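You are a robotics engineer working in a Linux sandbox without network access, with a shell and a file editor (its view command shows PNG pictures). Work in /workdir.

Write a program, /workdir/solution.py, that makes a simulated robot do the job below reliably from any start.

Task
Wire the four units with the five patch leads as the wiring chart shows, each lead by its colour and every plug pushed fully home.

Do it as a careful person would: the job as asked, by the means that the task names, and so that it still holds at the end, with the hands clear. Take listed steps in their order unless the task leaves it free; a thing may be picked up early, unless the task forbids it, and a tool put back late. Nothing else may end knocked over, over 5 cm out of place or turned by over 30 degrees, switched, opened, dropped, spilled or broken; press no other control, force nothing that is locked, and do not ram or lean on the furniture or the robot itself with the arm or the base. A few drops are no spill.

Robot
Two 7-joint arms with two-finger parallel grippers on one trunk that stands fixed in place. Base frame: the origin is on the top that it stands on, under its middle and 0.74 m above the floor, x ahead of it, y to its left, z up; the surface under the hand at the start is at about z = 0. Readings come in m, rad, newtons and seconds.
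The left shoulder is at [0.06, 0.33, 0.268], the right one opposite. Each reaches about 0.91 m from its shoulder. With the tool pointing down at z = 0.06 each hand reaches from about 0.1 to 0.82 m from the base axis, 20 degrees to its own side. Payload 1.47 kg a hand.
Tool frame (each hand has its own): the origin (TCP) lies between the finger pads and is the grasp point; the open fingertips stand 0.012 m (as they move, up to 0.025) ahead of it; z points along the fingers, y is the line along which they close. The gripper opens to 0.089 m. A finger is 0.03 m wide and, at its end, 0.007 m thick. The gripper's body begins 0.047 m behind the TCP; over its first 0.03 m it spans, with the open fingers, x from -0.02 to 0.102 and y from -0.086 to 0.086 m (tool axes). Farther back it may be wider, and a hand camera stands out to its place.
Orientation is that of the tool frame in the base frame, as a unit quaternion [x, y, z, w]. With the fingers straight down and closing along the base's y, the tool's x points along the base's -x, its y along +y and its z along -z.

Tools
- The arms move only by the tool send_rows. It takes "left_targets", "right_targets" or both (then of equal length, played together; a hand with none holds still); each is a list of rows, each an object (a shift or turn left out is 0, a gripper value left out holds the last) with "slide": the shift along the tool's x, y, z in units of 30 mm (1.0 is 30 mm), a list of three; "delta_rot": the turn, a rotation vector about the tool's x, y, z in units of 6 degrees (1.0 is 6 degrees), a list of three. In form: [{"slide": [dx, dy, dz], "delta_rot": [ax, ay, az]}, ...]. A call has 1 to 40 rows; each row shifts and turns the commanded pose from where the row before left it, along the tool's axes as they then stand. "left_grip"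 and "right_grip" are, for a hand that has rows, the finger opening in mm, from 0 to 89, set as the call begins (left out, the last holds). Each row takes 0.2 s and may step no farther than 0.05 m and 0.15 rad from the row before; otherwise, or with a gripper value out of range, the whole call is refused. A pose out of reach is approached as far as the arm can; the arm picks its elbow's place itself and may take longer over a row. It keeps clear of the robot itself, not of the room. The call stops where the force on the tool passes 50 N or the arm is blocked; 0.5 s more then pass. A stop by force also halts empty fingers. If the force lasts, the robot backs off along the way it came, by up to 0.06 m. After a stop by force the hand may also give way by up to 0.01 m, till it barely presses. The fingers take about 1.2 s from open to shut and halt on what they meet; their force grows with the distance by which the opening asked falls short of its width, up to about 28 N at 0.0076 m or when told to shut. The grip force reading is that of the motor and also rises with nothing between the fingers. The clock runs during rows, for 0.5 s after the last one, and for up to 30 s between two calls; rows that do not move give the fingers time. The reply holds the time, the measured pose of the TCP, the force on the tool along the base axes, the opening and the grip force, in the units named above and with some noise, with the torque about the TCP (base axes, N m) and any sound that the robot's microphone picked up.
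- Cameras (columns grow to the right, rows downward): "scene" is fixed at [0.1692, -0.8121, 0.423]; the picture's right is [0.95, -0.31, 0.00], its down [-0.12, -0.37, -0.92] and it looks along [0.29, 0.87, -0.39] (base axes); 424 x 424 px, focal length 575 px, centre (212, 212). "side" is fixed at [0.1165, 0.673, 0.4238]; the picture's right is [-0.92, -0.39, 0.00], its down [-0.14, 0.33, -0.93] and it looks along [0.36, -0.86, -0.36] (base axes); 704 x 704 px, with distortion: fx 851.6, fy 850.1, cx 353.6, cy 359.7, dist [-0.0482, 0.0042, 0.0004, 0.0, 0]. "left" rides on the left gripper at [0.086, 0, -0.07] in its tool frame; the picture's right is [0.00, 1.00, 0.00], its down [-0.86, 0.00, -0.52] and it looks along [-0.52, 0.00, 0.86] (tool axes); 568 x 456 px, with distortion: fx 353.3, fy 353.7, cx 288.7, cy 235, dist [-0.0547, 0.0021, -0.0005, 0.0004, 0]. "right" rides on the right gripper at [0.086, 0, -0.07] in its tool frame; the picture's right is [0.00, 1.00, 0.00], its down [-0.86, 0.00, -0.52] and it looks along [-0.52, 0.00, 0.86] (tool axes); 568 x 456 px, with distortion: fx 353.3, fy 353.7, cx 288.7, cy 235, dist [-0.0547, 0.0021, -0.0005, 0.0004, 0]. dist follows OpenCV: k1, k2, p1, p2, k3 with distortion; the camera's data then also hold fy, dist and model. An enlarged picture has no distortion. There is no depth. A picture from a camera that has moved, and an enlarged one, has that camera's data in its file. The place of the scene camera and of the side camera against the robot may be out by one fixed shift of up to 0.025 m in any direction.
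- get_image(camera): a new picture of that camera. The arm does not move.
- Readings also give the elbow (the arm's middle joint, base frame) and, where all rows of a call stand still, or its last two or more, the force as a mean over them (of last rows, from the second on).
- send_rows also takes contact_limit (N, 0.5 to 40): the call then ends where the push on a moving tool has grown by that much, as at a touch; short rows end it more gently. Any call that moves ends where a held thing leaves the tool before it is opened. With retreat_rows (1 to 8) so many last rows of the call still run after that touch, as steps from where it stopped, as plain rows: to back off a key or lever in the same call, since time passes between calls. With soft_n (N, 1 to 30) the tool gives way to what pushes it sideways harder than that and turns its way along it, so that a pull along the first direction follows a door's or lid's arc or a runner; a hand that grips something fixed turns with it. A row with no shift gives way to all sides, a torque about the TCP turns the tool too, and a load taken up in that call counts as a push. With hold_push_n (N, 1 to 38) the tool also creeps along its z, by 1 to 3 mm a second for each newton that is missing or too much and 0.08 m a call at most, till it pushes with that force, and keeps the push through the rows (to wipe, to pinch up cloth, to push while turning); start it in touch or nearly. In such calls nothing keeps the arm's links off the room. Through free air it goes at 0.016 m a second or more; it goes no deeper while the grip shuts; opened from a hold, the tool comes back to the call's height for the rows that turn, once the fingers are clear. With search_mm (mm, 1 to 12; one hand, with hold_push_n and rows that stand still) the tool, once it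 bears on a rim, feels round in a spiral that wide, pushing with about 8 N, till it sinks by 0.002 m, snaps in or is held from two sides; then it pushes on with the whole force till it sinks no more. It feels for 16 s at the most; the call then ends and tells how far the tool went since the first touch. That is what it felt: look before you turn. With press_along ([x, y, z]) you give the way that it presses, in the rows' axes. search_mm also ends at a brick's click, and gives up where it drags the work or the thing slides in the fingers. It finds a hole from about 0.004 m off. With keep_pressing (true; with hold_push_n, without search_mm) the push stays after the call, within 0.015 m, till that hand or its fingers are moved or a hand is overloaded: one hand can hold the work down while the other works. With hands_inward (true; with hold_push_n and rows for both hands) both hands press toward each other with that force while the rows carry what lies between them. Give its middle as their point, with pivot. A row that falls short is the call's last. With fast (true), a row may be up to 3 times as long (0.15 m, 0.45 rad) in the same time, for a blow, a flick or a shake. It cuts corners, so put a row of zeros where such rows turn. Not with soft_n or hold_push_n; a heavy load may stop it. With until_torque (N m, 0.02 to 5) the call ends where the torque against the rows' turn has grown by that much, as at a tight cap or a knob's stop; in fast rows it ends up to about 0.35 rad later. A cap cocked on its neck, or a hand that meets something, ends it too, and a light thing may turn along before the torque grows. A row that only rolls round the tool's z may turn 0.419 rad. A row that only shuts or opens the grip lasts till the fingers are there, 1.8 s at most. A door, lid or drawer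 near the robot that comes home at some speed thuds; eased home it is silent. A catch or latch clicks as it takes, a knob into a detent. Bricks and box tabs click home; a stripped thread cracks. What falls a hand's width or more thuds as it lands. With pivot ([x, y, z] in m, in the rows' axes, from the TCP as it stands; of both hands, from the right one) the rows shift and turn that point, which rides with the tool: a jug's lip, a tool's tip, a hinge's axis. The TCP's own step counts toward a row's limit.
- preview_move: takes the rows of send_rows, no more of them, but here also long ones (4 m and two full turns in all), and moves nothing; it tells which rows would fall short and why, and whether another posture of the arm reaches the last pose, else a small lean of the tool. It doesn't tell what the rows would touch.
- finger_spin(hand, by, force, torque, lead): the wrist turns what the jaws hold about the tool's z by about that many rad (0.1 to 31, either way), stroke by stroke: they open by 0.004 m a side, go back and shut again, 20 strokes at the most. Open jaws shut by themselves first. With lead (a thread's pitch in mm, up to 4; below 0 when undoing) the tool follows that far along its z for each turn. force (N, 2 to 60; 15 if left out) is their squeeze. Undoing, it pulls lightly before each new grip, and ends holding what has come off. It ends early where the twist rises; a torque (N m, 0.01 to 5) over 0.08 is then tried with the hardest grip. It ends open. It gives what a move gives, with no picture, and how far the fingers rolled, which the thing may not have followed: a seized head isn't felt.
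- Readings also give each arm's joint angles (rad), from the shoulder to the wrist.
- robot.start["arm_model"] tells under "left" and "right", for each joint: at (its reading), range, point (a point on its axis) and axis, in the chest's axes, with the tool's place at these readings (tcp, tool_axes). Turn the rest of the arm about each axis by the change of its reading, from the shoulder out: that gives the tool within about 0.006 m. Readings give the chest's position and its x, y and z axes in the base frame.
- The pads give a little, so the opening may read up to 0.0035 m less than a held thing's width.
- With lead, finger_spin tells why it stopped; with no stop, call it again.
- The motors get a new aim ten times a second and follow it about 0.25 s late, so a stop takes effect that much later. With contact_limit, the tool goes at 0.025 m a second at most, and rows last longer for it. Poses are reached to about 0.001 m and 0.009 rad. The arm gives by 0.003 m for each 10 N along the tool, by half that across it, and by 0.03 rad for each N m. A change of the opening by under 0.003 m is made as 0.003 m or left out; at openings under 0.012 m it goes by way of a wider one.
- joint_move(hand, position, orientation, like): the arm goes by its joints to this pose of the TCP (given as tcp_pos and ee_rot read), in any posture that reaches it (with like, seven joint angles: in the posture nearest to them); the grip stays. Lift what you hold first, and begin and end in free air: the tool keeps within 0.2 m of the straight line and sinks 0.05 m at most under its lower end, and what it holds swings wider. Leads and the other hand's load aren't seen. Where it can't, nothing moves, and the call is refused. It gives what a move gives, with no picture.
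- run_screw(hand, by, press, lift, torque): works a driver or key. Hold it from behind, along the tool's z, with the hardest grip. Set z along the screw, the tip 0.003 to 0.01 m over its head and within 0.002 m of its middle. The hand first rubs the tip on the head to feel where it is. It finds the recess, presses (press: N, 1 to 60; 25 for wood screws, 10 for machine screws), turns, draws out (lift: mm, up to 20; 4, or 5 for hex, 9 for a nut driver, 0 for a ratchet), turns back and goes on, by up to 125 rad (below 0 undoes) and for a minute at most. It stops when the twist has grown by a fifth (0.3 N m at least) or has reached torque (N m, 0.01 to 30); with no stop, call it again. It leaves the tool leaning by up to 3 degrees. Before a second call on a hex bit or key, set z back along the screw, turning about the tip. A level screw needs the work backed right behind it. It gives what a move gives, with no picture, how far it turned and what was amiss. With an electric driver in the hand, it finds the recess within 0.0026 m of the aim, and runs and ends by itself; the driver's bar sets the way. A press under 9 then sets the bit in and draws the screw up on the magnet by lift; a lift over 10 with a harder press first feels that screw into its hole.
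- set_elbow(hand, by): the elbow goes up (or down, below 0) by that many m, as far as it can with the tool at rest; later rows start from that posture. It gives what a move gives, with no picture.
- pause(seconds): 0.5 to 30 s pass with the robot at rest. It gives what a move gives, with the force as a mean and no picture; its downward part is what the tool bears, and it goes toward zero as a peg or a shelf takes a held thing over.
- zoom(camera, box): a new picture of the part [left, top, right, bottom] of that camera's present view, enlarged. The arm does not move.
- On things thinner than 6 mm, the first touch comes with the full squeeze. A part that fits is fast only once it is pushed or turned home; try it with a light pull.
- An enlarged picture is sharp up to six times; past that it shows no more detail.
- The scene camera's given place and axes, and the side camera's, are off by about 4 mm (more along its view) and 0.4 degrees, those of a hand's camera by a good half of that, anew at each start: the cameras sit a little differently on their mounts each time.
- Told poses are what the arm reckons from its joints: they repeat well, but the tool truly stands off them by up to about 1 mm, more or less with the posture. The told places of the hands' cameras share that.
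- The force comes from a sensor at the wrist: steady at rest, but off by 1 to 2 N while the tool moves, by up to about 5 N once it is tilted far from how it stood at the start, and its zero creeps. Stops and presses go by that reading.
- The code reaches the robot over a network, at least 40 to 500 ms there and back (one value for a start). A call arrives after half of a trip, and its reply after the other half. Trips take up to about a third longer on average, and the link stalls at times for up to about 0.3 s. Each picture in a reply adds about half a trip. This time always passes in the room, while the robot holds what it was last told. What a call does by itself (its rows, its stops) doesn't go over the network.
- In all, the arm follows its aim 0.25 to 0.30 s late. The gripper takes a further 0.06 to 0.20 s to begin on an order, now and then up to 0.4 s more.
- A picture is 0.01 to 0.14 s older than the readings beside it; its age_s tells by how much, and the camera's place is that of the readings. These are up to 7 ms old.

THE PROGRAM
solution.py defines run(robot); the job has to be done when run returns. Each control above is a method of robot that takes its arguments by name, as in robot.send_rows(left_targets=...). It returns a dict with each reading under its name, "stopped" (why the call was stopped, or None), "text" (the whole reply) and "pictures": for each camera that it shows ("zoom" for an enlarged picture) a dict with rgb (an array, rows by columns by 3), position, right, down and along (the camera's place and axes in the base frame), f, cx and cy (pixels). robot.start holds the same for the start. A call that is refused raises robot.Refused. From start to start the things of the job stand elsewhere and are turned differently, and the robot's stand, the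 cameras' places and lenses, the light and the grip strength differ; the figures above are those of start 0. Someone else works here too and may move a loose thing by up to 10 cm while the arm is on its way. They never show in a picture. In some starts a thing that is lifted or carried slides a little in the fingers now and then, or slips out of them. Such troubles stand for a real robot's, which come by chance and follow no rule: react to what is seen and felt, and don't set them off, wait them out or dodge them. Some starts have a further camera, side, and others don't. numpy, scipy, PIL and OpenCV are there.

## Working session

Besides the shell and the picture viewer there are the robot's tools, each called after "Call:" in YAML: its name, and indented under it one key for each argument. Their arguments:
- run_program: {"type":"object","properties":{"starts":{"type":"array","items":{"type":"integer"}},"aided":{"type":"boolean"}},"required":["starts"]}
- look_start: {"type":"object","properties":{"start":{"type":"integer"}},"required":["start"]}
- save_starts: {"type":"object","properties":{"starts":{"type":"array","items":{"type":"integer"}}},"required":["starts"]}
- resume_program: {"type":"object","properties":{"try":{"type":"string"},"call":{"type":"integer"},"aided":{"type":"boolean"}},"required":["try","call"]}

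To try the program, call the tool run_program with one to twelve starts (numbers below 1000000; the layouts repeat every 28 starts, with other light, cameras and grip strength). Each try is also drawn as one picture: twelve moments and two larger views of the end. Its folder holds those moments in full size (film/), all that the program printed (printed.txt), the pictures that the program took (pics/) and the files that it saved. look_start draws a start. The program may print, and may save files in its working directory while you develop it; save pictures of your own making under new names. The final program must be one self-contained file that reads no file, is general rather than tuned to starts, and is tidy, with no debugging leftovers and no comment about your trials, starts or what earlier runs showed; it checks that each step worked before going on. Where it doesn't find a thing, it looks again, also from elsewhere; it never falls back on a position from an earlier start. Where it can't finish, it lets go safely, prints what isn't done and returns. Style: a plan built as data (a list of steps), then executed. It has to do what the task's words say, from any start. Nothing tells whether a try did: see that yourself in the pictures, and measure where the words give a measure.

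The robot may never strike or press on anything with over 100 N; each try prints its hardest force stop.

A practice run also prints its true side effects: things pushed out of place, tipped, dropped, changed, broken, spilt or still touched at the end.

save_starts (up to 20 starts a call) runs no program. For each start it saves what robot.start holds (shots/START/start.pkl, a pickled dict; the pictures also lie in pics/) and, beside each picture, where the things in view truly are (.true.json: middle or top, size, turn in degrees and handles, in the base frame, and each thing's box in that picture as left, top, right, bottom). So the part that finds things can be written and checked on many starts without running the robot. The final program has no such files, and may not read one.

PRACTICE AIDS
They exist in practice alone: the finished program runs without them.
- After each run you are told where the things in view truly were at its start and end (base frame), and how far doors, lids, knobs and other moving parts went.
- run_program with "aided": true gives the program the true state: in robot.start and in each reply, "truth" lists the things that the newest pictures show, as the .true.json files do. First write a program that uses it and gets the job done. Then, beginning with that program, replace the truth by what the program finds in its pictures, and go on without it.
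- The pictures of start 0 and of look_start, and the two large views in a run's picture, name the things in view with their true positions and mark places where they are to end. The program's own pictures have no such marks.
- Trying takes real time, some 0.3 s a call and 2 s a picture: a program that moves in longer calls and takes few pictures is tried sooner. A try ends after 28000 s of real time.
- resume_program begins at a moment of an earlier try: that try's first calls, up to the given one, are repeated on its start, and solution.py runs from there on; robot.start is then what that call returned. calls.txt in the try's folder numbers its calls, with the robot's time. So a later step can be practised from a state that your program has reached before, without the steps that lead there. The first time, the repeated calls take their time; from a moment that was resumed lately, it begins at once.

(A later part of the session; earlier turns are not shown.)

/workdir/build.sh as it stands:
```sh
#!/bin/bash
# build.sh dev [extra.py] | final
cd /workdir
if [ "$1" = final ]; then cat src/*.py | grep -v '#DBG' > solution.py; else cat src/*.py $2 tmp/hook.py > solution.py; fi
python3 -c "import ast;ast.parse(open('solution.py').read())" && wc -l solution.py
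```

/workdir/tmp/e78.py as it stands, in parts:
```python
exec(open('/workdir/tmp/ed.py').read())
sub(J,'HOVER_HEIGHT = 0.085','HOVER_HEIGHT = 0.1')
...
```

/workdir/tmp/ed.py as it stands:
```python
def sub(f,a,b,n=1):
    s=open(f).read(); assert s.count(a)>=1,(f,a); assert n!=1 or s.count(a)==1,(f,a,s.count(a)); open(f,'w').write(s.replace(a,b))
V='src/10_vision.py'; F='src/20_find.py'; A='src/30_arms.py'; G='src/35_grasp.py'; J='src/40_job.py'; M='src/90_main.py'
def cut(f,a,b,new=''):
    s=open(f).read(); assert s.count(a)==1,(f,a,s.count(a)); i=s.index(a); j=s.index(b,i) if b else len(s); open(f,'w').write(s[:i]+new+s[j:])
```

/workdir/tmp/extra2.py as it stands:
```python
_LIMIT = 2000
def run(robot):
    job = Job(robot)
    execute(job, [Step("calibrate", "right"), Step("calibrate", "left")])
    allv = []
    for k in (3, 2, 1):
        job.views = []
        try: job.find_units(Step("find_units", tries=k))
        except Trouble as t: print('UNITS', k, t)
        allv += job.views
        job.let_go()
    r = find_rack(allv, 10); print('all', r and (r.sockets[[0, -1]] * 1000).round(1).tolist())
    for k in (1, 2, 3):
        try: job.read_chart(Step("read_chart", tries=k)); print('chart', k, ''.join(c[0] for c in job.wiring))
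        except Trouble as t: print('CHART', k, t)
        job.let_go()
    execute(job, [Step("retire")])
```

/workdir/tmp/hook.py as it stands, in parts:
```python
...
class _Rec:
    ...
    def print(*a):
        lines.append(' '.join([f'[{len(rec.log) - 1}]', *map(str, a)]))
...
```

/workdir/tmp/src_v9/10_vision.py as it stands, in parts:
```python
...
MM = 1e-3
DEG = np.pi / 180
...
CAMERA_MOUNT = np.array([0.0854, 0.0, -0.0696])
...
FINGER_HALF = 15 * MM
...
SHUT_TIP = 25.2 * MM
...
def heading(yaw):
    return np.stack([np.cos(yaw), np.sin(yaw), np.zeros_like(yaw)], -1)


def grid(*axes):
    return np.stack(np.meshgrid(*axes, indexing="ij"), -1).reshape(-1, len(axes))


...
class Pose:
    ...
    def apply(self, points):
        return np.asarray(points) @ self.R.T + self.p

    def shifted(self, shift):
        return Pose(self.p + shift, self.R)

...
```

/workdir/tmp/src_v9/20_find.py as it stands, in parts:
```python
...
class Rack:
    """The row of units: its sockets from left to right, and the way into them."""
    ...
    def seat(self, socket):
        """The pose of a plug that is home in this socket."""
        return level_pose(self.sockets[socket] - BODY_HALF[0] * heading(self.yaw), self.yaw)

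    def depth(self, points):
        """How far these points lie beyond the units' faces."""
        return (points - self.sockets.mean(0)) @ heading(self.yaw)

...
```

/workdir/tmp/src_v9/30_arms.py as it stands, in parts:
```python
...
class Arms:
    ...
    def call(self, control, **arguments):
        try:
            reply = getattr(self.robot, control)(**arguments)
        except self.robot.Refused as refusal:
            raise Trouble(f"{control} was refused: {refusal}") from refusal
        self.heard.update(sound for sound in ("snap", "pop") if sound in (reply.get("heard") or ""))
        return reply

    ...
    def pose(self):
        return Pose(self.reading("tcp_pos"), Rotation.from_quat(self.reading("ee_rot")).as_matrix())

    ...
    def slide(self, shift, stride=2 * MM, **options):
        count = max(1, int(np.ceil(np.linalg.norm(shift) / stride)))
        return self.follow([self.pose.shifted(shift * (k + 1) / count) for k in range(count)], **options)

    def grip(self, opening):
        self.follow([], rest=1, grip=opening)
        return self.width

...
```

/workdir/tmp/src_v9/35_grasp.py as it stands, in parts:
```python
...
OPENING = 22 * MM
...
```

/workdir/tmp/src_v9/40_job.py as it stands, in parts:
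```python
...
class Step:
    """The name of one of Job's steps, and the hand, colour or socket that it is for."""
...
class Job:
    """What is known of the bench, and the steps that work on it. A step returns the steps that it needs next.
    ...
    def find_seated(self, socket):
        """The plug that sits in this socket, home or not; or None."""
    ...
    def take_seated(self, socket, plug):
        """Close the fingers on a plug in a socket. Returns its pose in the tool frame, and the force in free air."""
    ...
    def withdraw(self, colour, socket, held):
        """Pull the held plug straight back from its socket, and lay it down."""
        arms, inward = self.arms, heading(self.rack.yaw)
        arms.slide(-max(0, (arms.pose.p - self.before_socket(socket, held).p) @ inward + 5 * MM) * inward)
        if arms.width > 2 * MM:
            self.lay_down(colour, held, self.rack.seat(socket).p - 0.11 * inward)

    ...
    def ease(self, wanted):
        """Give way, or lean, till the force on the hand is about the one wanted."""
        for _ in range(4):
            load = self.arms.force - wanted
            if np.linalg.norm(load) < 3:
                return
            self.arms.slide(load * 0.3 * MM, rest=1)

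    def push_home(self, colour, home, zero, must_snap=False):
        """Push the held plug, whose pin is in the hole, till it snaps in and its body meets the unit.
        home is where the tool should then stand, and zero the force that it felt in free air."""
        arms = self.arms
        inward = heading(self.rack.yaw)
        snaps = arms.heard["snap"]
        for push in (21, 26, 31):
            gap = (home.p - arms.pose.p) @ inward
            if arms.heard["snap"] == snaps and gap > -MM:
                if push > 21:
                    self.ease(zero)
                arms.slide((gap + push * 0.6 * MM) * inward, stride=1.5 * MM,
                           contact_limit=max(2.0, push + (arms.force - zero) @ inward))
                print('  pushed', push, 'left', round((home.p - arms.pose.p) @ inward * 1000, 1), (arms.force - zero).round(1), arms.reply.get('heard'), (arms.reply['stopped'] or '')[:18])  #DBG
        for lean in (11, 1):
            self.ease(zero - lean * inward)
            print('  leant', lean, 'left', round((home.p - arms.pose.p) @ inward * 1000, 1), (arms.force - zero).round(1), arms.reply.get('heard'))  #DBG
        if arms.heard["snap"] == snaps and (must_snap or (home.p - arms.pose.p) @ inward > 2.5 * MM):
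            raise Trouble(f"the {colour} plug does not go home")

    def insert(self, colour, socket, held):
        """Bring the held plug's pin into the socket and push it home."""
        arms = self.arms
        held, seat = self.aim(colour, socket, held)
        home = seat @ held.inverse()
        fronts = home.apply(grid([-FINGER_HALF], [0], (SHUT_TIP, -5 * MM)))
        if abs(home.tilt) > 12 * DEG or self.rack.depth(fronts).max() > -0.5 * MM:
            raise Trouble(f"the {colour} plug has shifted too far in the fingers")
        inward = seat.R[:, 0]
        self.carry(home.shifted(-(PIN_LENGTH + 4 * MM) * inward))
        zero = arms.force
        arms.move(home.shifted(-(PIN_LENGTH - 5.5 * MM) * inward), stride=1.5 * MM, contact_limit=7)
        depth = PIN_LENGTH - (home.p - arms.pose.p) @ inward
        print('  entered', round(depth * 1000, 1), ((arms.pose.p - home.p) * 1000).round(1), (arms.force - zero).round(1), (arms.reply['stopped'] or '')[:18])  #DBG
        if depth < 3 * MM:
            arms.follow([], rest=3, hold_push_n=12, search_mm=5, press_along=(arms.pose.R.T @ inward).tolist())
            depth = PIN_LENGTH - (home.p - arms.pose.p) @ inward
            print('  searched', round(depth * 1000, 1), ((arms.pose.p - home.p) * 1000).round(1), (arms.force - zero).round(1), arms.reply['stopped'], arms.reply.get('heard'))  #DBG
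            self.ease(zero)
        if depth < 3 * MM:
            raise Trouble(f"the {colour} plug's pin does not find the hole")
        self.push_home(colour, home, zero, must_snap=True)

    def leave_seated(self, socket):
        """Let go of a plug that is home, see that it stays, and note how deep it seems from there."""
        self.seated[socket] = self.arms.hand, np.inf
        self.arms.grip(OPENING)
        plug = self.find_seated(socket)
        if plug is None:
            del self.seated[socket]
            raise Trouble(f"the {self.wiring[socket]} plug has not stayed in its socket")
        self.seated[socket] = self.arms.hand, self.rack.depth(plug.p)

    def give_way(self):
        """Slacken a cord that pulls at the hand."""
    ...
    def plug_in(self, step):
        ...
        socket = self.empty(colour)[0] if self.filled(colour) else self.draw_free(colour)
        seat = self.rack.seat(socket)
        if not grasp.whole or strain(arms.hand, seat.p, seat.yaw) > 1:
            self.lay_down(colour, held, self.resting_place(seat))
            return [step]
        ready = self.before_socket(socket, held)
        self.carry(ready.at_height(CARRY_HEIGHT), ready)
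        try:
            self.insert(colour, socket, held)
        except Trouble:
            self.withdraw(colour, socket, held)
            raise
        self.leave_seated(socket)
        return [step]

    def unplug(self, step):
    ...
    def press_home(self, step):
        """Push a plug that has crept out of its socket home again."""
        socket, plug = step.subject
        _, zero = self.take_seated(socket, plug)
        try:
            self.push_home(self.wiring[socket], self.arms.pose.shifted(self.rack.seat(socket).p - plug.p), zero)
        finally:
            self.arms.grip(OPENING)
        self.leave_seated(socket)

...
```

View /workdir/tmp/a.png

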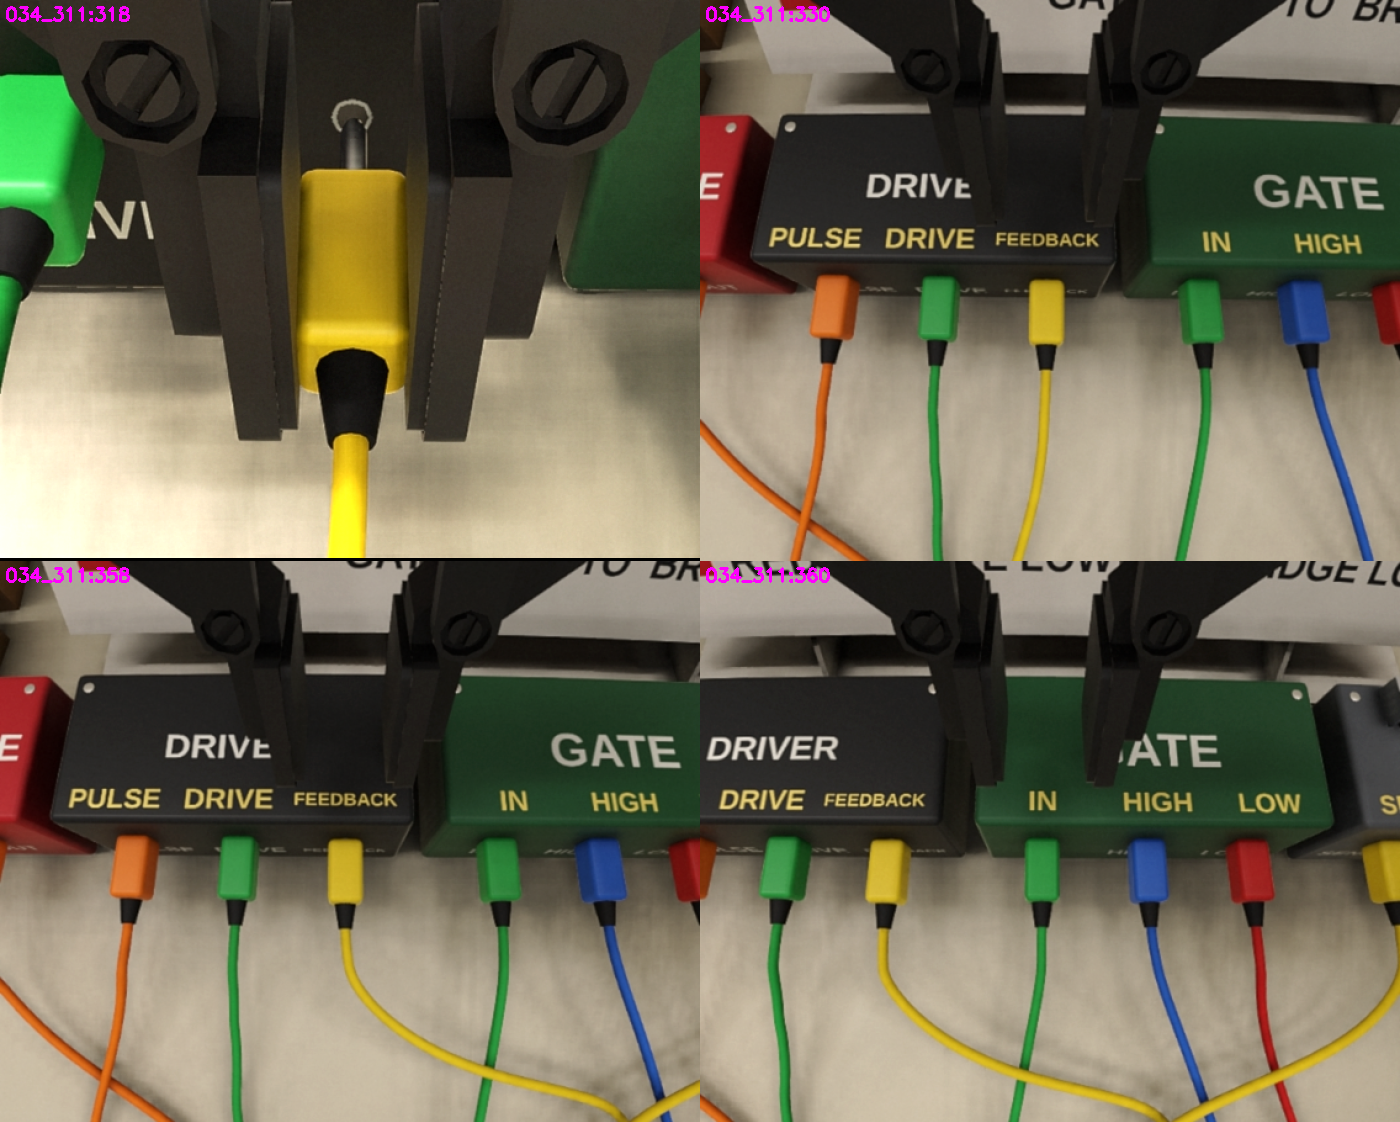

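```bash
cd /workdir; grep -n -E "^(BODY_HALF|FINGER_HALF|SHUT_TIP|PIN_LENGTH|LOW_TIP|OPENING|WIDE|NARROW|TOOL_ON_PLUG)" src/*.py; sed -n '/^class Rack/,/^def /p' src/20_find.py | head -70
cat > tmp/depths.py <<'E'
import re,glob,numpy as np
rows=[]
for d in sorted(glob.glob('/workdir/runs/03[0134]_start*')):
    try: L=open(d+'/log.txt').read().splitlines()
    except: continue
    aim=None; items=[]; push=None
    for l in L:
        m=re.search(r'aim \[(.*?)\] pitch (\S+)',l)
        if m: aim=(np.array(m[1].split(),float),float(m[2])); continue
        m=re.search(r'pushed (\d+) left (\S+) \[(.*?)\] (\S+)',l)
        if m: push=(int(m[1]),float(m[2]),np.array(m[3].split(),float),m[4]); continue
        m=re.search(r'leant 11 left (\S+)',l)
        if m: lean=float(m[1]); continue
        m=re.search(r'socket (\d+) \[(.*?)\]',l)
        if m and aim is not None and push:
            items.append((d[-12:],int(m[1]),aim,push,lean,float(m[2].split()[0]))); aim=None; push=None
    if len(items)<8: continue
    med=np.median([i[-1] for i in items]); ml=np.median([i[-2] for i in items])
    for i in items: rows.append(i+(i[-1]-med,i[-2]-ml))
rel=np.array([r[-2] for r in rows]); print(len(rows),'sd',rel.std(),np.percentile(rel,[0,1,2,5,25,50,75,95,99,100]).round(2))
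for r in sorted(rows,key=lambda r:r[-2])[:22]: print(r[0],r[1],r[2],r[3],r[4],'rel',round(r[-2],1),'lean rel',round(r[-1],1))
print()
for r in sorted(rows,key=lambda r:-abs(r[2][1]))[:16]: print(r[0],r[1],r[2],r[3],r[4],'rel',round(r[-2],1),'lean rel',round(r[-1],1))
E
python3 tmp/depths.py
```

```text
src/10_vision.py:33:BODY_HALF = np.array([13.0, 7.0, 7.0]) * MM
src/10_vision.py:36:PIN_LENGTH = 14 * MM
src/10_vision.py:52:FINGER_HALF = 15 * MM
src/10_vision.py:54:SHUT_TIP = 25.2 * MM
src/35_grasp.py:5:OPENING = 22 * MM
src/35_grasp.py:6:NARROW = 17.5 * MM
src/35_grasp.py:8:WIDE = 50 * MM
src/35_grasp.py:9:LOW_TIP = 1.5 * MM
src/35_grasp.py:12:TOOL_ON_PLUG = turn("y", np.pi)
class Rack:
    """The row of units: its sockets from left to right, and the way into them."""
    sockets: np.ndarray
    yaw: float

    def seat(self, socket):
        """The pose of a plug that is home in this socket."""
        return level_pose(self.sockets[socket] - BODY_HALF[0] * heading(self.yaw), self.yaw)

    def depth(self, points):
        """How far these points lie beyond the units' faces."""
        return (points - self.sockets.mean(0)) @ heading(self.yaw)

    def held_back(self, pose, depth):
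        """This pose, drawn back if it lies deeper than that."""
        return pose.shifted(-max(0, self.depth(pose.p) - depth) * heading(self.yaw))

    def bench(self):
        """Spots on the table before the units where a plug may be laid."""
        length = apart(self.sockets[0], self.sockets[-1])
        spots = grid(np.arange(-0.28, -0.055, 0.01), np.arange(-0.07, length + 0.06, 0.01), [BODY_HALF[2]])
        return level_pose(self.sockets[-1] * [1, 1, 0], self.yaw).apply(spots)

    def solid(self, count=2):
        length = apart(self.sockets[0], self.sockets[-1])
        box = grid(np.linspace(0, UNIT_DEPTH, 2 + count // 8), np.linspace(-UNIT_MARGIN, length + UNIT_MARGIN, count),
                   (0, UNIT_HEIGHT))
        return level_pose(self.sockets[-1] * [1, 1, 0], self.yaw).apply(box)


def ring_scores(view, centres):
467 sd 0.46136810619817387 [-1.8  -1.38 -1.2  -0.8  -0.25  0.    0.2   0.7   1.1   1.8 ]
030_start183 8 (array([-6.3,  0. , 20.5]), -0.0) (21, -2.1, array([-2.1,  0.1, -0.5]), 'snap') -2.0 rel -1.8 lean rel -0.1
033_start229 0 (array([-5.6, -0. , 19.8]), -3.3) (21, -0.9, array([-1. ,  0.2, -0.2]), 'snap') -1.0 rel -1.6 lean rel 0.5
033_start231 0 (array([-6. ,  0. , 19.8]), -0.4) (21, -0.8, array([-0.9, -0.4, -0.5]), 'snap') -0.8 rel -1.5 lean rel 1.0
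030_start174 0 (array([-6.2,  0. , 19.8]), -0.8) (21, -1.5, array([-1.5,  0.6, -0.2]), 'snap') -1.6 rel -1.4 lean rel -0.1
030_start174 1 (array([-6.4,  0. , 19.5]), -0.6) (21, -0.8, array([-0.9, -0.2, -0.6]), 'snap') -0.9 rel -1.4 lean rel 0.6
034_start311 3 (array([-6.7,  0. , 19.1]), -8.5) (21, -0.7, array([ 4.4,  2.6, -3.6]), 'snap') -0.8 rel -1.4 lean rel 0.6
033_start234 0 (array([-6.1,  0. , 20.4]), -0.1) (21, -1.9, array([-1.4,  1. , -0.4]), 'snap') -2.0 rel -1.3 lean rel -0.4
033_start223 9 (array([-6.2,  0. , 20.9]), -0.4) (21, -1.7, array([-1.2,  0.2, -0.1]), 'snap') -1.7 rel -1.2 lean rel 0.1
030_start183 7 (array([-6.4,  0. , 19.8]), -0.3) (21, -1.8, array([ 0. ,  0. , -3.1]), 'snap') -1.8 rel -1.2 lean rel 0.1
033_start229 1 (array([-6.2,  0. , 19.5]), -0.4) (21, -1.1, array([-1.6,  0. , -0.2]), 'snap') -1.2 rel -1.2 lean rel 0.3
033_start231 1 (array([-6.3,  0. , 19.6]), -0.0) (26, -2.1, array([0.1, 0.6, 0.4]), 'snap') -2.0 rel -1.2 lean rel -0.1
034_start339 0 (array([-5.4,  0. , 19.6]), 3.0) (21, -1.5, array([-1.1,  0.5, -0.7]), 'snap') -1.7 rel -1.2 lean rel 0.2
030_start192 0 (array([-6. , -0. , 20.2]), 0.0) (21, -1.8, array([-1.1, -0.4, -0.6]), 'snap') -1.9 rel -1.1 lean rel 0.0
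033_start234 1 (array([-7.1,  0. , 19.7]), -0.0) (21, -1.8, array([-0.9,  0.7,  0.4]), 'snap') -1.9 rel -1.1 lean rel -0.2
030_start175 0 (array([-5.7,  0. , 19.7]), -0.1) (21, -1.6, array([-1.4,  0.4, -0.7]), 'snap') -1.7 rel -1.0 lean rel -0.1
030_start192 1 (array([-6.2,  0. , 20.2]), 1.1) (21, -2.3, array([-1.2,  0.2, -0.8]), 'snap') -2.4 rel -1.0 lean rel -0.5
034_start339 1 (array([-6.8, -0. , 20. ]), -0.7) (21, -1.1, array([-1.4,  0. , -0.2]), 'snap') -1.2 rel -1.0 lean rel 0.7
031_start186 5 (array([-6.4,  0. , 20.3]), -0.1) (21, -1.8, array([-0.8, -0.7,  0.4]), 'snap') -1.9 rel -0.9 lean rel -0.1
030_start175 1 (array([-6.7,  0. , 20.4]), -0.5) (21, -1.4, array([-1. ,  0.4,  0.2]), 'snap') -1.5 rel -0.9 lean rel 0.1
033_start229 2 (array([-6.6,  0. , 19.4]), -1.3) (26, -1.9, array([-1.1,  0. , -0.2]), 'snap') -1.8 rel -0.9 lean rel -0.3
034_start283 3 (array([-14.9,   0. ,  20.4]), 2.0) (21, -1.0, array([-0.5, -0.2,  0. ]), 'snap') -0.9 rel -0.9 lean rel 0.5
031_start187 6 (array([-5.4,  0. , 19.6]), -0.1) (21, -1.3, array([-1.1,  0. , -0.3]), 'snap') -1.5 rel -0.9 lean rel 0.2

031_start219 4 (array([-6.7,  0. , 20.6]), -9.6) (26, -0.6, array([-1.1, -0.1,  0.2]), 'snap') -0.7 rel 0.7 lean rel 0.6
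034_start311 3 (array([-6.7,  0. , 19.1]), -8.5) (21, -0.7, array([ 4.4,  2.6, -3.6]), 'snap') -0.8 rel -1.4 lean rel 0.6
033_start226 3 (array([-9.2,  0. , 19.7]), -7.9) (26, -0.9, array([ 7.8, -3.2, -6.5]), 'snap') -2.1 rel 0.0 lean rel -0.8
030_start183 2 (array([-6.6,  0. , 21.2]), -7.7) (21, -1.8, array([-0.8, -0.3, -0.4]), 'snap') -1.9 rel 0.4 lean rel -0.0
030_start193 7 (array([-6.8,  0. , 19.8]), 7.4) (21, -2.9, array([-2.3, -0.1, -0.2]), 'snap') -3.0 rel -0.2 lean rel -1.6
033_start227 7 (array([-7.4,  0. , 19.9]), 7.1) (21, -3.4, array([-1.1,  0. , -3. ]), 'snap') -3.5 rel -0.5 lean rel -1.6
030_start191 5 (array([-10.1,   0. ,  20.6]), -6.3) (21, -1.5, array([-0.6,  0.1, -0.4]), 'snap') -1.7 rel -0.3 lean rel -0.3
031_start191 9 (array([-4.9,  0. , 19.4]), -6.0) (21, -0.9, array([-2.1, -0.4,  0.5]), 'snap') -1.0 rel 0.5 lean rel 0.2
034_start236 9 (array([-4.3, -0. , 20.7]), -5.7) (21, -0.9, array([-1.3, -0.2,  0.2]), 'snap') -0.9 rel -0.2 lean rel 0.4
034_start283 7 (array([-5.5,  0. , 20.1]), 5.6) (21, -2.7, array([-0.3,  0.5, -3.5]), 'snap') -2.8 rel -0.2 lean rel -1.3
033_start221 7 (array([-6.6,  0. , 20.3]), 5.2) (21, -2.7, array([ 0.3,  0.8, -4.8]), 'snap') -2.8 rel -0.1 lean rel -1.2
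031_start210 0 (array([-6.7,  0. , 20.4]), -5.1) (21, -0.9, array([-1.1, -0.5, -0.4]), 'snap') -1.0 rel -0.4 lean rel 0.2
034_start244 9 (array([-5. ,  0. , 20.5]), -5.0) (21, -1.8, array([-1.3, -0.4,  0.1]), 'snap') -1.8 rel 0.1 lean rel -0.2
030_start175 6 (array([-6.5,  0. , 19.9]), 4.9) (21, -2.4, array([-0.3,  0.4, -2.9]), 'snap') -2.5 rel 0.2 lean rel -0.8
033_start231 2 (array([-13.6,   0. ,  20.1]), -4.8) (21, -0.9, array([-1.3, -0.7,  0. ]), 'snap') -0.9 rel -0.1 lean rel 1.0
031_start191 3 (array([-9.9,  0. , 20.3]), -4.6) (21, -1.1, array([-0.3,  0.1,  0. ]), 'snap') -1.3 rel 0.0 lean rel -0.1
```

```bash
cd /workdir; ls shots | head -3; f=$(ls shots/*/pics/*scene.true.json | head -1); head -c 1500 $f; echo; cat tmp/hook.py; cat tmp/extra.py; sed -n 1,200p src/30_arms.py
```

```text
0
1
10
{"time_s": 0.0, "things": [{"name": "orange patch lead", "centre": [0.298, 0.093, 0.003], "corners": [[0.23, 0.11, 0.002], [0.229, 0.067, 0.002], [0.379, 0.06, 0.007], [0.395, 0.124, 0.007]], "top_z": 0.007, "box": [75, 207, 171, 237]}, {"name": "orange patch plug", "centre": [0.419, 0.118, 0.007], "size": [0.014, 0.014, 0.047], "yaw": -104.0, "tilt": 90, "foot_top_z": [0.0, 0.014], "box": [171, 203, 198, 212]}, {"name": "orange patch plug", "centre": [0.403, 0.054, 0.007], "size": [0.014, 0.014, 0.047], "yaw": -104.0, "tilt": 90, "foot_top_z": [0.0, 0.014], "box": [170, 217, 200, 227]}, {"name": "green patch lead", "centre": [0.254, -0.092, 0.003], "corners": [[0.185, -0.077, 0.002], [0.312, -0.168, 0.007], [0.347, -0.112, 0.007], [0.21, -0.037, 0.002]], "top_z": 0.007, "box": [60, 262, 178, 297]}, {"name": "green patch plug", "centre": [0.368, -0.124, 0.007], "size": [0.014, 0.014, 0.047], "yaw": -122.0, "tilt": 90, "foot_top_z": [0.0, 0.014], "box": [178, 267, 212, 281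]}, {"name": "green patch plug", "centre": [0.333, -0.18, 0.007], "size": [0.014, 0.014, 0.047], "yaw": -122.0, "tilt": 90, "foot_top_z": [0.0, 0.014], "box": [163, 290, 200, 305]}, {"name": "yellow patch lead", "centre": [0.238, 0.158, 0.003], "corners": [[0.171, 0.175, 0.002], [0.175, 0.128, 0.002], [0.331, 0.133, 0.007], [0.325, 0.199, 0.007]], "top_z": 0.007, "box": [38, 197, 135, 226]}, {"name": "yellow patch plug", "centre": [0.349, 0.201, 0.007], "size": [0.014, 0.014, 0.047], "yaw": -85.0, "tilt": 90,


# ---- development hook
import pickle as _pickle, traceback as _tb, time as _time
np.set_printoptions(precision=3, suppress=True, linewidth=200, legacy='1.25')
_LIMIT = globals().get('_LIMIT', 1500)
class _Out(BaseException): pass
class _Rec:
    def __init__(s, robot):
        s._r = robot; s.Refused = robot.Refused; s.start = robot.start; s.log = [('start', {}, s._slim(robot.start))]
        s._t0 = robot.start['time_s']
    def _slim(s, rep):
        rep = dict(rep)
        if rep.get('pictures'): rep['pictures'] = {k: dict(v, rgb=cv2.imencode('.png', v['rgb'])[1]) for k, v in rep['pictures'].items()}
        return rep
    def __getattr__(s, name):
        def f(**a):
            try: rep = getattr(s._r, name)(**a)
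            except s.Refused as e:
                s.log.append((name, a, str(e))); raise
            s.log.append((name, a, s._slim(rep)))
            if rep.get('time_s', 0) - s._t0 > _LIMIT or len(s.log) > 900: raise _Out()
            return rep
        return f
_run = run
_print = print
def run(robot):
    global print
    rec = _Rec(robot); t = _time.time(); lines = []
    def print(*a):
        lines.append(' '.join([f'[{len(rec.log) - 1}]', *map(str, a)]))
    try: _run(rec)
    except _Out: print('OUT OF TIME')
    except Exception: print(_tb.format_exc())
    finally:
        _pickle.dump(rec.log, open('rec.pkl', 'wb')); print('real', round(_time.time() - t), 'cpu', round(_time.process_time()), 'pictures', sum(n in ('get_image', 'zoom') for n, _, _ in rec.log))
        open('log.txt', 'w').write('\n'.join(lines) + '\n'); _print(lines[-2][-300:]); _print(lines[-1])
_LIMIT = 2000

# ---------------------------------------------------------------- the arms

SHOULDER = {hand: np.array([0.06, 0.33 * side, 0.268]) for hand, side in SIDE.items()}
PARK = {hand: tool_pose([0.27, 0.38 * side, 0.25]) for hand, side in SIDE.items()}
POSTURE = [-1.8, 1.45, 2.3, 2.6, -0.85, 1.8, -2.15]
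ROLL_LIMIT = 2.97
REACH = (0.235, 0.665)
SAFE_HEIGHT = 0.11


def strain(hand, place, yaw=0.0):
    """How hard it is for this hand to stand over that place with that yaw; over 1, it cannot."""
    way = place - SHOULDER[hand]
    inward = -SIDE[hand] * (wrap(yaw) - np.arctan2(way[1], way[0]))
    radius = np.hypot(way[0], way[1])
    crowded = any(apart(place, PARK[other].p) < 0.15 for other in SIDE if other != hand)
    camera = place - 0.1 * heading(yaw)
    at_trunk = apart(camera, 0) < 0.06 or min(apart(camera, shoulder) for shoulder in SHOULDER.values()) < 0.09
    if inward > 32 * DEG or radius < REACH[0] or crowded or at_trunk:
        return np.inf
    return max(radius / REACH[1], 0.99 * (inward > -8 * DEG))


def within_reach(hand, place, near, far):
    """The nearest point at this place's height whose level distance from the hand's shoulder lies in that range."""
    way = (place - SHOULDER[hand]) * [1, 1, 0]
    return place - way + unit(way) * np.clip(np.linalg.norm(way), near, far)


def between(hand, start, goal, stride):
    """Evenly spaced tool poses from start to goal, turning the way round that this hand's wrist allows."""
    first, last = (np.r_[pose.p, wrap(pose.yaw - SIDE[hand] * 70 * DEG) + SIDE[hand] * 70 * DEG, pose.tilt]
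                   for pose in (start, goal))
    count = np.ceil(max(np.linalg.norm((last - first)[:3]) / stride, np.linalg.norm((last - first)[3:]) / 0.11, 1))
    return [tool_pose(each[:3], *each[3:]) for each in np.linspace(first, last, int(count) + 1)[1:]]


class Arms:
    """The two arms with their cameras. One works at a time; the other waits at its side."""

    def __init__(self, robot):
        self.robot = robot
        self.reply = robot.start
        self.hand = None
        self.mounts = {}
        self.whites = {}
        self.heard = Counter()

    def call(self, control, **arguments):
        try:
            reply = getattr(self.robot, control)(**arguments)
        except self.robot.Refused as refusal:
            raise Trouble(f"{control} was refused: {refusal}") from refusal
        self.heard.update(sound for sound in ("snap", "pop") if sound in (reply.get("heard") or ""))
        return reply

    def reading(self, name):
        return np.array(self.reply[f"{self.hand}_{name}"], float)

    @property
    def pose(self):
        return Pose(self.reading("tcp_pos"), Rotation.from_quat(self.reading("ee_rot")).as_matrix())

    @property
    def force(self):
        return self.reading("ft_force")

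    @property
    def width(self):
        return float(self.reading("width"))

    def follow(self, poses, rest=0, grip=None, **options):
        """Send the rows that lead through these poses, then rest. Returns why they stopped, if they did."""
        steps = [before.inverse() @ after for before, after in zip([self.pose] + poses, poses)]
        rows = [{"slide": (step.p / (30 * MM)).tolist(),
                 "delta_rot": (Rotation.from_matrix(step.R).as_rotvec() / (6 * DEG)).tolist()} for step in steps]
        rows += [{}] * rest
        if grip is not None:
            options[f"{self.hand}_grip"] = grip / MM
        for first in range(0, len(rows), 40):
            self.reply = self.call("send_rows", **{f"{self.hand}_targets": rows[first:first + 40]}, **options)
            if self.reply["stopped"]:
                break
        return self.reply["stopped"]

    def move(self, *way, stride=0.04, **options):
        poses = [self.pose]
        for goal in way:
            poses += between(self.hand, poses[-1], goal, stride)
        return self.follow(poses[1:], **options)

    def slide(self, shift, stride=2 * MM, **options):
        count = max(1, int(np.ceil(np.linalg.norm(shift) / stride)))
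        return self.follow([self.pose.shifted(shift * (k + 1) / count) for k in range(count)], **options)

    def grip(self, opening):
        self.follow([], rest=1, grip=opening)
        return self.width

    def fly(self, goal, grip=None):
        """Go to this pose through the free air above the work; if the arm falls short, again from its side."""
        for afresh in (False, True):
            self.use(self.hand, afresh)
            ends = [pose.at_height(SAFE_HEIGHT) for pose in (self.pose, goal) if pose.p[2] < SAFE_HEIGHT - MM]
            stopped = self.move(*ends, goal, rest=2, grip=grip)
            if not stopped and self.miss(goal) > 3 * MM:
                stopped = self.move(goal, rest=2)
            if stopped:
                break
            if self.miss(goal) < 6 * MM:
                return
        raise Trouble(f"the {self.hand} hand did not get to {goal.p.round(2)}: {stopped or 'it fell short'}")

    def miss(self, goal):
        error = self.pose.inverse() @ goal
        return np.linalg.norm(error.p) + 0.1 * Rotation.from_matrix(error.R).magnitude()

    def park(self):
        """Take the working hand to its side, in the posture from which it reaches the whole row."""
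        if self.hand is None:
            return
        goal = PARK[self.hand]
        self.move(self.pose.at_height(max(self.pose.p[2], SAFE_HEIGHT)), goal)
        if self.miss(goal) > 0.01:
            self.move(goal.shifted([0.15, -0.15 * SIDE[self.hand], 0]), goal)
        if self.miss(goal) > 0.01 or abs(self.reading("joint angles") - POSTURE).max() > 0.8:
            self.reply = self.call("joint_move", hand=self.hand, position=goal.p.tolist(),
                                   orientation=Rotation.from_matrix(goal.R).as_quat().tolist(), like=POSTURE)
        self.hand = None

    def use(self, hand, afresh=False):
        """Make this the working hand. One whose joints have run up to their limits starts afresh from its side."""
        if afresh or hand != self.hand or abs(self.reading("joint angles")[::2]).max() > ROLL_LIMIT:
            self.park()
            self.hand = hand

    def picture(self):
        return self.call("get_image", camera=self.hand)["pictures"][self.hand]

    def calibrate(self, hand):
        """Find where this hand's camera sits, from pictures of the open fingers before different backgrounds."""
        self.use(hand)
        self.use(hand, afresh=True)
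        if self.width < 0.085:
            self.follow([], rest=8, grip=0.089)
        pictures = []
        for shift in ([0, 0, 0], [-0.04, -0.12, 0], [0.05, -0.2, -0.05], [0, -0.06, -0.08]):
            self.fly(PARK[hand].shifted(np.array(shift) * [1, SIDE[hand], 1]))
            pictures.append(self.picture())
            if len(pictures) > 1 and (mount := find_mount(pictures, self.width)) is not None:
                self.mounts[hand] = mount
                return
        raise Trouble(f"the {hand} camera does not show the fingers clearly")

    def look(self):
        view = View(self.picture(), self.pose.p, self.mounts[self.hand])
        self.whites[self.hand] = view.white
        view.hide_fingers(self.width)
        return view

    def look_between_fingers(self):
        picture = self.call("zoom", camera=self.hand, box=[189, 230, 389, 430])["pictures"]["zoom"]
        return View(picture, self.pose.p, self.mounts[self.hand], self.whites[self.hand])
```

```bash
cd /workdir; head -8 runs/034_start311/log.txt | cut -c1-250
cat > tmp/exp.py <<'E'

def run(robot):
    job = Job(robot); arms = job.arms
    arms.hand = "right"
    arms.mounts = {"right": CAMERA_MOUNT + MOUNT_R * MM}
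    ys = np.array(YS) * MM
    sockets = np.c_[np.linspace(XS[0], XS[1], 10) * MM, ys, np.full(10, 0.036)]
    way = sockets[0] - sockets[-1]
    job.rack = Rack(sockets, np.arctan2(way[1], way[0]) - np.pi / 2)
    job.wiring = "orange orange green yellow green blue red yellow blue red".split()
    def truth():
        t = arms.call("get_image", camera="right").get("truth")
        t = t["things"] if isinstance(t, dict) else t
        print([(x["name"][0], x["centre"], x.get("tilt")) for x in t if "plug" in x["name"] and x["centre"][2] > 0.02])
    for socket in (3, 2):
        plug = job.find_seated(socket); truth()
        held, zero = job.take_seated(socket, plug)
        inward = heading(job.rack.yaw); p0 = arms.pose.p
        print('zero', zero, 'now', arms.force)
        for k in range(9):
            arms.slide(0.8 * MM * inward, rest=3)
            print(k, round((arms.pose.p - p0) @ inward * 1000, 2), (arms.force - zero).round(1), arms.reply.get('heard'))
            if (arms.force - zero) @ inward < -26: break
        job.ease(zero); print('eased', round((arms.pose.p - p0) @ inward * 1000, 2), (arms.force - zero).round(1))
        arms.grip(OPENING)
        plug = job.find_seated(socket); truth()
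E
```

```text
[0] == calibrate right 1 0.0
[6] == calibrate left 1 12.2
[13] == find_units  1 29.7
[24] mounts {'right': array([-0.6,  0.5,  1.2]), 'left': array([ 1.9,  0.2, -1.6])}
[24] rack [460.2 459.6] [ 177.5  107.7   63.8   19.9  -43.9  -87.7 -131.5 -195.1 -239.3 -283.2]
[24] == read_chart  1 48.8
[26] == find_leads  1 52.4
[39] loose r(363 -80 6 16)(343 -18 7 18) o(385 91 8 -27)(352 34 7 -29) y(372 138 8 2)(371 204 7 1) g(351 -188 5 -10)(341 -168 8 -32) b(258 -223 5 -2)(252 -132 6 12)
```

```bash
cd /workdir; cat >> tmp/exp.py <<'E'
MOUNT_R = np.array([-0.6, 0.5, 1.2]); XS = (460.2, 459.6); YS = [177.5, 107.7, 63.8, 19.9, -43.9, -87.7, -131.5, -195.1, -239.3, -283.2]
E
./build.sh dev tmp/exp.py
```

```text
1658 solution.py
```

Call:
resume_program:
  try: "034_start311"
  call: 330
  aided: true

```text
start 311: the program ran to its end; ended at 1093 s after 43 calls; force stops 0; side effects: none; picture: runs/035_start311/film.png
truly, at the start (base frame, m): orange patch lead middle [0.269, 0.114, 0.004]; orange patch plug middle [0.387, 0.089, 0.007], turned -117.0 degrees; orange patch plug middle [0.354, 0.032, 0.007], turned -118.0 degrees; green patch lead middle [0.241, -0.146, 0.008]; green patch plug middle [0.343, -0.17, 0.008], turned -120.0 degrees; green patch plug middle [0.353, -0.19, 0.007], turned -100.0 degrees; yellow patch lead middle [0.26, 0.167, 0.004]; yellow patch plug middle [0.373, 0.205, 0.007], turned -89.0 degrees; yellow patch plug middle [0.374, 0.138, 0.007], turned -88.0 degrees; blue patch lead middle [0.145, -0.189, 0.004]; blue patch plug middle [0.255, -0.133, 0.007], turned -78.0 degrees; blue patch plug middle [0.262, -0.224, 0.007], turned -92.0 degrees; red patch lead middle [0.246, -0.083, 0.003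]; red patch plug middle [0.345, -0.018, 0.007], turned -72.0 degrees; red patch plug middle [0.365, -0.08, 0.007], turned -74.0 degrees; wiring chart middle [0.647, -0.05, 0.148], turned -90.0 degrees
truly, at the end (base frame, m): orange patch lead middle [0.354, 0.121, 0.014]; orange patch plug middle [0.45, 0.108, 0.036], turned -90.0 degrees; orange patch plug middle [0.45, 0.178, 0.036], turned -90.0 degrees; green patch lead middle [0.34, 0.015, 0.016]; green patch plug middle [0.45, 0.064, 0.036], turned -90.0 degrees; green patch plug middle [0.45, -0.044, 0.036], turned -90.0 degrees; yellow patch lead middle [0.321, 0.03, 0.015]; yellow patch plug middle [0.45, 0.02, 0.036], turned 90.0 degrees; yellow patch plug middle [0.284, -0.094, 0.007], turned -5.0 degrees; blue patch lead middle [0.343, -0.168, 0.017]; blue patch plug middle [0.45, -0.088, 0.036], turned -82.0 degrees; blue patch plug middle [0.45, -0.24, 0.036], turned -90.0 degrees; red patch lead middle [0.343, -0.208, 0.018]; red patch plug middle [0.451, -0.132, 0.036], turned -90.0 degrees; red patch plug middle [0.451, -0.284, 0.036], turned -90.0 degrees; wiring chart middle [0.647, -0.05, 0.148], turned -90.0 degrees
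d)
           ~~~~~~~~~^^^^^^^^^^^^^
  File "solution.py", line 1044, in look
    view = self.arms.look()
  File "solution.py", line 796, in look
    view = View(self.picture(), self.pose.p, self.mounts[self.hand])
                                             ~~~~~~~~~~~^^^^^^^^^^^
KeyError: 'left'

[43] real 63 cpu 3 pictures 7
```

```bash
cd /workdir; head -24 runs/035_start311/log.txt | cut -c1-420
```

```text
[2]   socket 3 [0.  1.  0.1] [1.0, 1.0, 0.7]
[3] [('o', [0.45, 0.108, 0.036], 90), ('o', [0.45, 0.178, 0.036], 90), ('g', [0.45, 0.064, 0.036], 90), ('g', [0.45, -0.044, 0.036], 90), ('y', [0.449, 0.02, 0.036], 89), ('b', [0.45, -0.088, 0.036], 90), ('b', [0.45, -0.24, 0.036], 90), ('r', [0.451, -0.132, 0.036], 90), ('r', [0.451, -0.284, 0.036], 90)]
[6]   shut 13.9 [-0.3 -1.2  0. ]
[6] zero [-0.6  0.5  0.6] now [-0.7 -1.   0.4]
[7] 0 0.1 [-2.5 -4.   0.8] None
[8] 1 0.1 [-2.7 -3.9  1. ] None
[9] 2 0.1 [-3.7 -2.9  0.8] None
[10] 3 0.2 [-6.  -5.4  2.1] None
[11] 4 0.3 [-7.1 -4.3  2. ] None
[12] 5 1.0 [-6.9 -3.9  2.1] None
[13] 6 1.0 [-7.  -3.9  2.2] None
[14] 7 1.1 [-8.4 -4.3  2.7] None
[15] 8 1.1 [-10.5  -5.2   3.2] None
[17] eased 1.1 [-2.3  1.  -0.2]
[20]   socket 3 [1.3 1.2 0.1] [0.93, 0.93, 0.62]
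[21] [('o', [0.45, 0.108, 0.036], 90), ('o', [0.45, 0.178, 0.036], 90), ('g', [0.45, 0.064, 0.036], 90), ('g', [0.45, -0.044, 0.036], 90), ('y', [0.45, 0.02, 0.036], 90), ('b', [0.45, -0.088, 0.036], 90), ('b', [0.45, -0.24, 0.036], 90), ('r', [0.451, -0.132, 0.036], 90), ('r', [0.451, -0.284, 0.036], 90)]
[23]   socket 2 [ 1.4  1.1 -0.1] [0.93, 0.93, 0.44]
[24] [('o', [0.45, 0.108, 0.036], 90), ('o', [0.45, 0.178, 0.036], 90), ('g', [0.45, 0.064, 0.036], 90), ('g', [0.45, -0.044, 0.036], 90), ('y', [0.45, 0.02, 0.036], 90), ('b', [0.45, -0.088, 0.036], 90), ('b', [0.45, -0.24, 0.036], 90), ('r', [0.451, -0.132, 0.036], 90), ('r', [0.451, -0.284, 0.036], 90)]
[28]   shut 13.9 [-0.1 -2.4 -0.2]
[28] zero [-0.2 -0.6  0.1] now [-0.3 -2.9  0.2]
[29] 0 0.0 [-1.5 -2.6  0.4] None
[30] 1 0.1 [-3.6 -2.2  0.7] None
[31] 2 0.1 [-5.1 -1.8  1.5] None
[32] 3 0.1 [-5.5 -1.6  1.4] None
```

```bash
cd /workdir; cat > tmp/e.py <<'E'
exec(open('tmp/ed.py').read())
sub(J,'''            if arms.heard["snap"] == snaps and gap > -MM:
                if push > 21:
                    self.ease(zero)
                arms.slide((gap + push * 0.6 * MM) * inward, stride=1.5 * MM,
                           contact_limit=max(2.0, push + (arms.force - zero) @ inward))
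                print(''','''            if push > 21:
                if arms.heard["snap"] > snaps or gap < -MM:
                    break
                self.ease(zero)
            arms.slide((gap + push * 0.6 * MM) * inward, stride=1.5 * MM,
                       contact_limit=max(2.0, push + (arms.force - zero) @ inward))
            print(''')
sub(J,'''        """Bring the held plug's pin into the socket and push it home."""''','''        """Bring the held plug's pin into the socket and push it home. Returns whether it was held squarely,
        with the fingers well clear of the unit; if not, it may have stuck just short of its seat."""''')
sub(J,'''        fronts = home.apply(grid([-FINGER_HALF], [0], (SHUT_TIP, -5 * MM)))
        if abs(home.tilt) > 12 * DEG or self.rack.depth(fronts).max() > -0.5 * MM:''','''        clearance = -self.rack.depth(home.apply(grid([-FINGER_HALF], [0], (SHUT_TIP, -5 * MM)))).max()
        print('  clearance', round(clearance * 1000, 1), 'tilt', round(home.tilt / DEG, 1))  #DBG
        if abs(home.tilt) > 12 * DEG or clearance < 0.5 * MM:''')
sub(J,'''        self.push_home(colour, home, zero, must_snap=True)
''','''        self.push_home(colour, home, zero, must_snap=True)
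        if globals().get('_ALWAYS'): return False  #DBG
        return abs(home.tilt) < 2.5 * DEG and clearance > 3 * MM
''')
sub(J,'''        """Let go of a plug that is home, see that it stays, and note how deep it seems from there."""''','''        """Let go of a plug that is home, see that it stays, and note how deep it seems. Returns its pose."""''')
sub(J,'''        self.seated[socket] = self.arms.hand, self.rack.depth(plug.p)
''','''        self.seated[socket] = self.arms.hand, self.rack.depth(plug.p)
        return plug
''')
sub(J,'''            self.insert(colour, socket, held)
        except Trouble:
            self.withdraw(colour, socket, held)
            raise
        self.leave_seated(socket)
        return [step]
''','''            squarely = self.insert(colour, socket, held)
        except Trouble:
            self.withdraw(colour, socket, held)
            raise
        plug = self.leave_seated(socket)
        return [step] if squarely else [Step("press_home", (socket, plug)), step]
''')
sub(J,'''        """Push a plug that has crept out of its socket home again."""''','''        """Take a plug that may be short of its seat, squarely, and push it home."""''')
sub(J,'''        _, zero = self.take_seated(socket, plug)
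        try:
            self.push_home(self.wiring[socket], self.arms.pose.shifted(self.rack.seat(socket).p - plug.p), zero)
''','''        _, zero = self.take_seated(socket, plug)
        before = self.arms.pose.p  #DBG
        try:
            self.push_home(self.wiring[socket], self.arms.pose.shifted(self.rack.seat(socket).p - plug.p), zero)
            print('  gained', round((self.arms.pose.p - before) @ heading(self.rack.yaw) * 1000, 2))  #DBG
''')
E
python3 tmp/e.py; sed -n '/def push_home/,/def insert/p' src/40_job.py | cut -c1-170; echo '_ALWAYS = True' > tmp/extra2.py; cat tmp/extra.py >> tmp/extra2.py; ./build.sh dev tmp/extra2.py
```

```text
    def push_home(self, colour, home, zero, must_snap=False):
        """Push the held plug, whose pin is in the hole, till it snaps in and its body meets the unit.
        home is where the tool should then stand, and zero the force that it felt in free air."""
        arms = self.arms
        inward = heading(self.rack.yaw)
        snaps = arms.heard["snap"]
        for push in (21, 26, 31):
            gap = (home.p - arms.pose.p) @ inward
            if push > 21:
                if arms.heard["snap"] > snaps or gap < -MM:
                    break
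                self.ease(zero)
            arms.slide((gap + push * 0.6 * MM) * inward, stride=1.5 * MM,
                       contact_limit=max(2.0, push + (arms.force - zero) @ inward))
            print('  pushed', push, 'left', round((home.p - arms.pose.p) @ inward * 1000, 1), (arms.force - zero).round(1), arms.reply.get('heard'), (arms.reply['stopped'
        for lean in (11, 1):
            self.ease(zero - lean * inward)
            print('  leant', lean, 'left', round((home.p - arms.pose.p) @ inward * 1000, 1), (arms.force - zero).round(1), arms.reply.get('heard'))  #DBG
        if arms.heard["snap"] == snaps and (must_snap or (home.p - arms.pose.p) @ inward > 2.5 * MM):
            raise Trouble(f"the {colour} plug does not go home")

    def insert(self, colour, socket, held):
1641 solution.py
```

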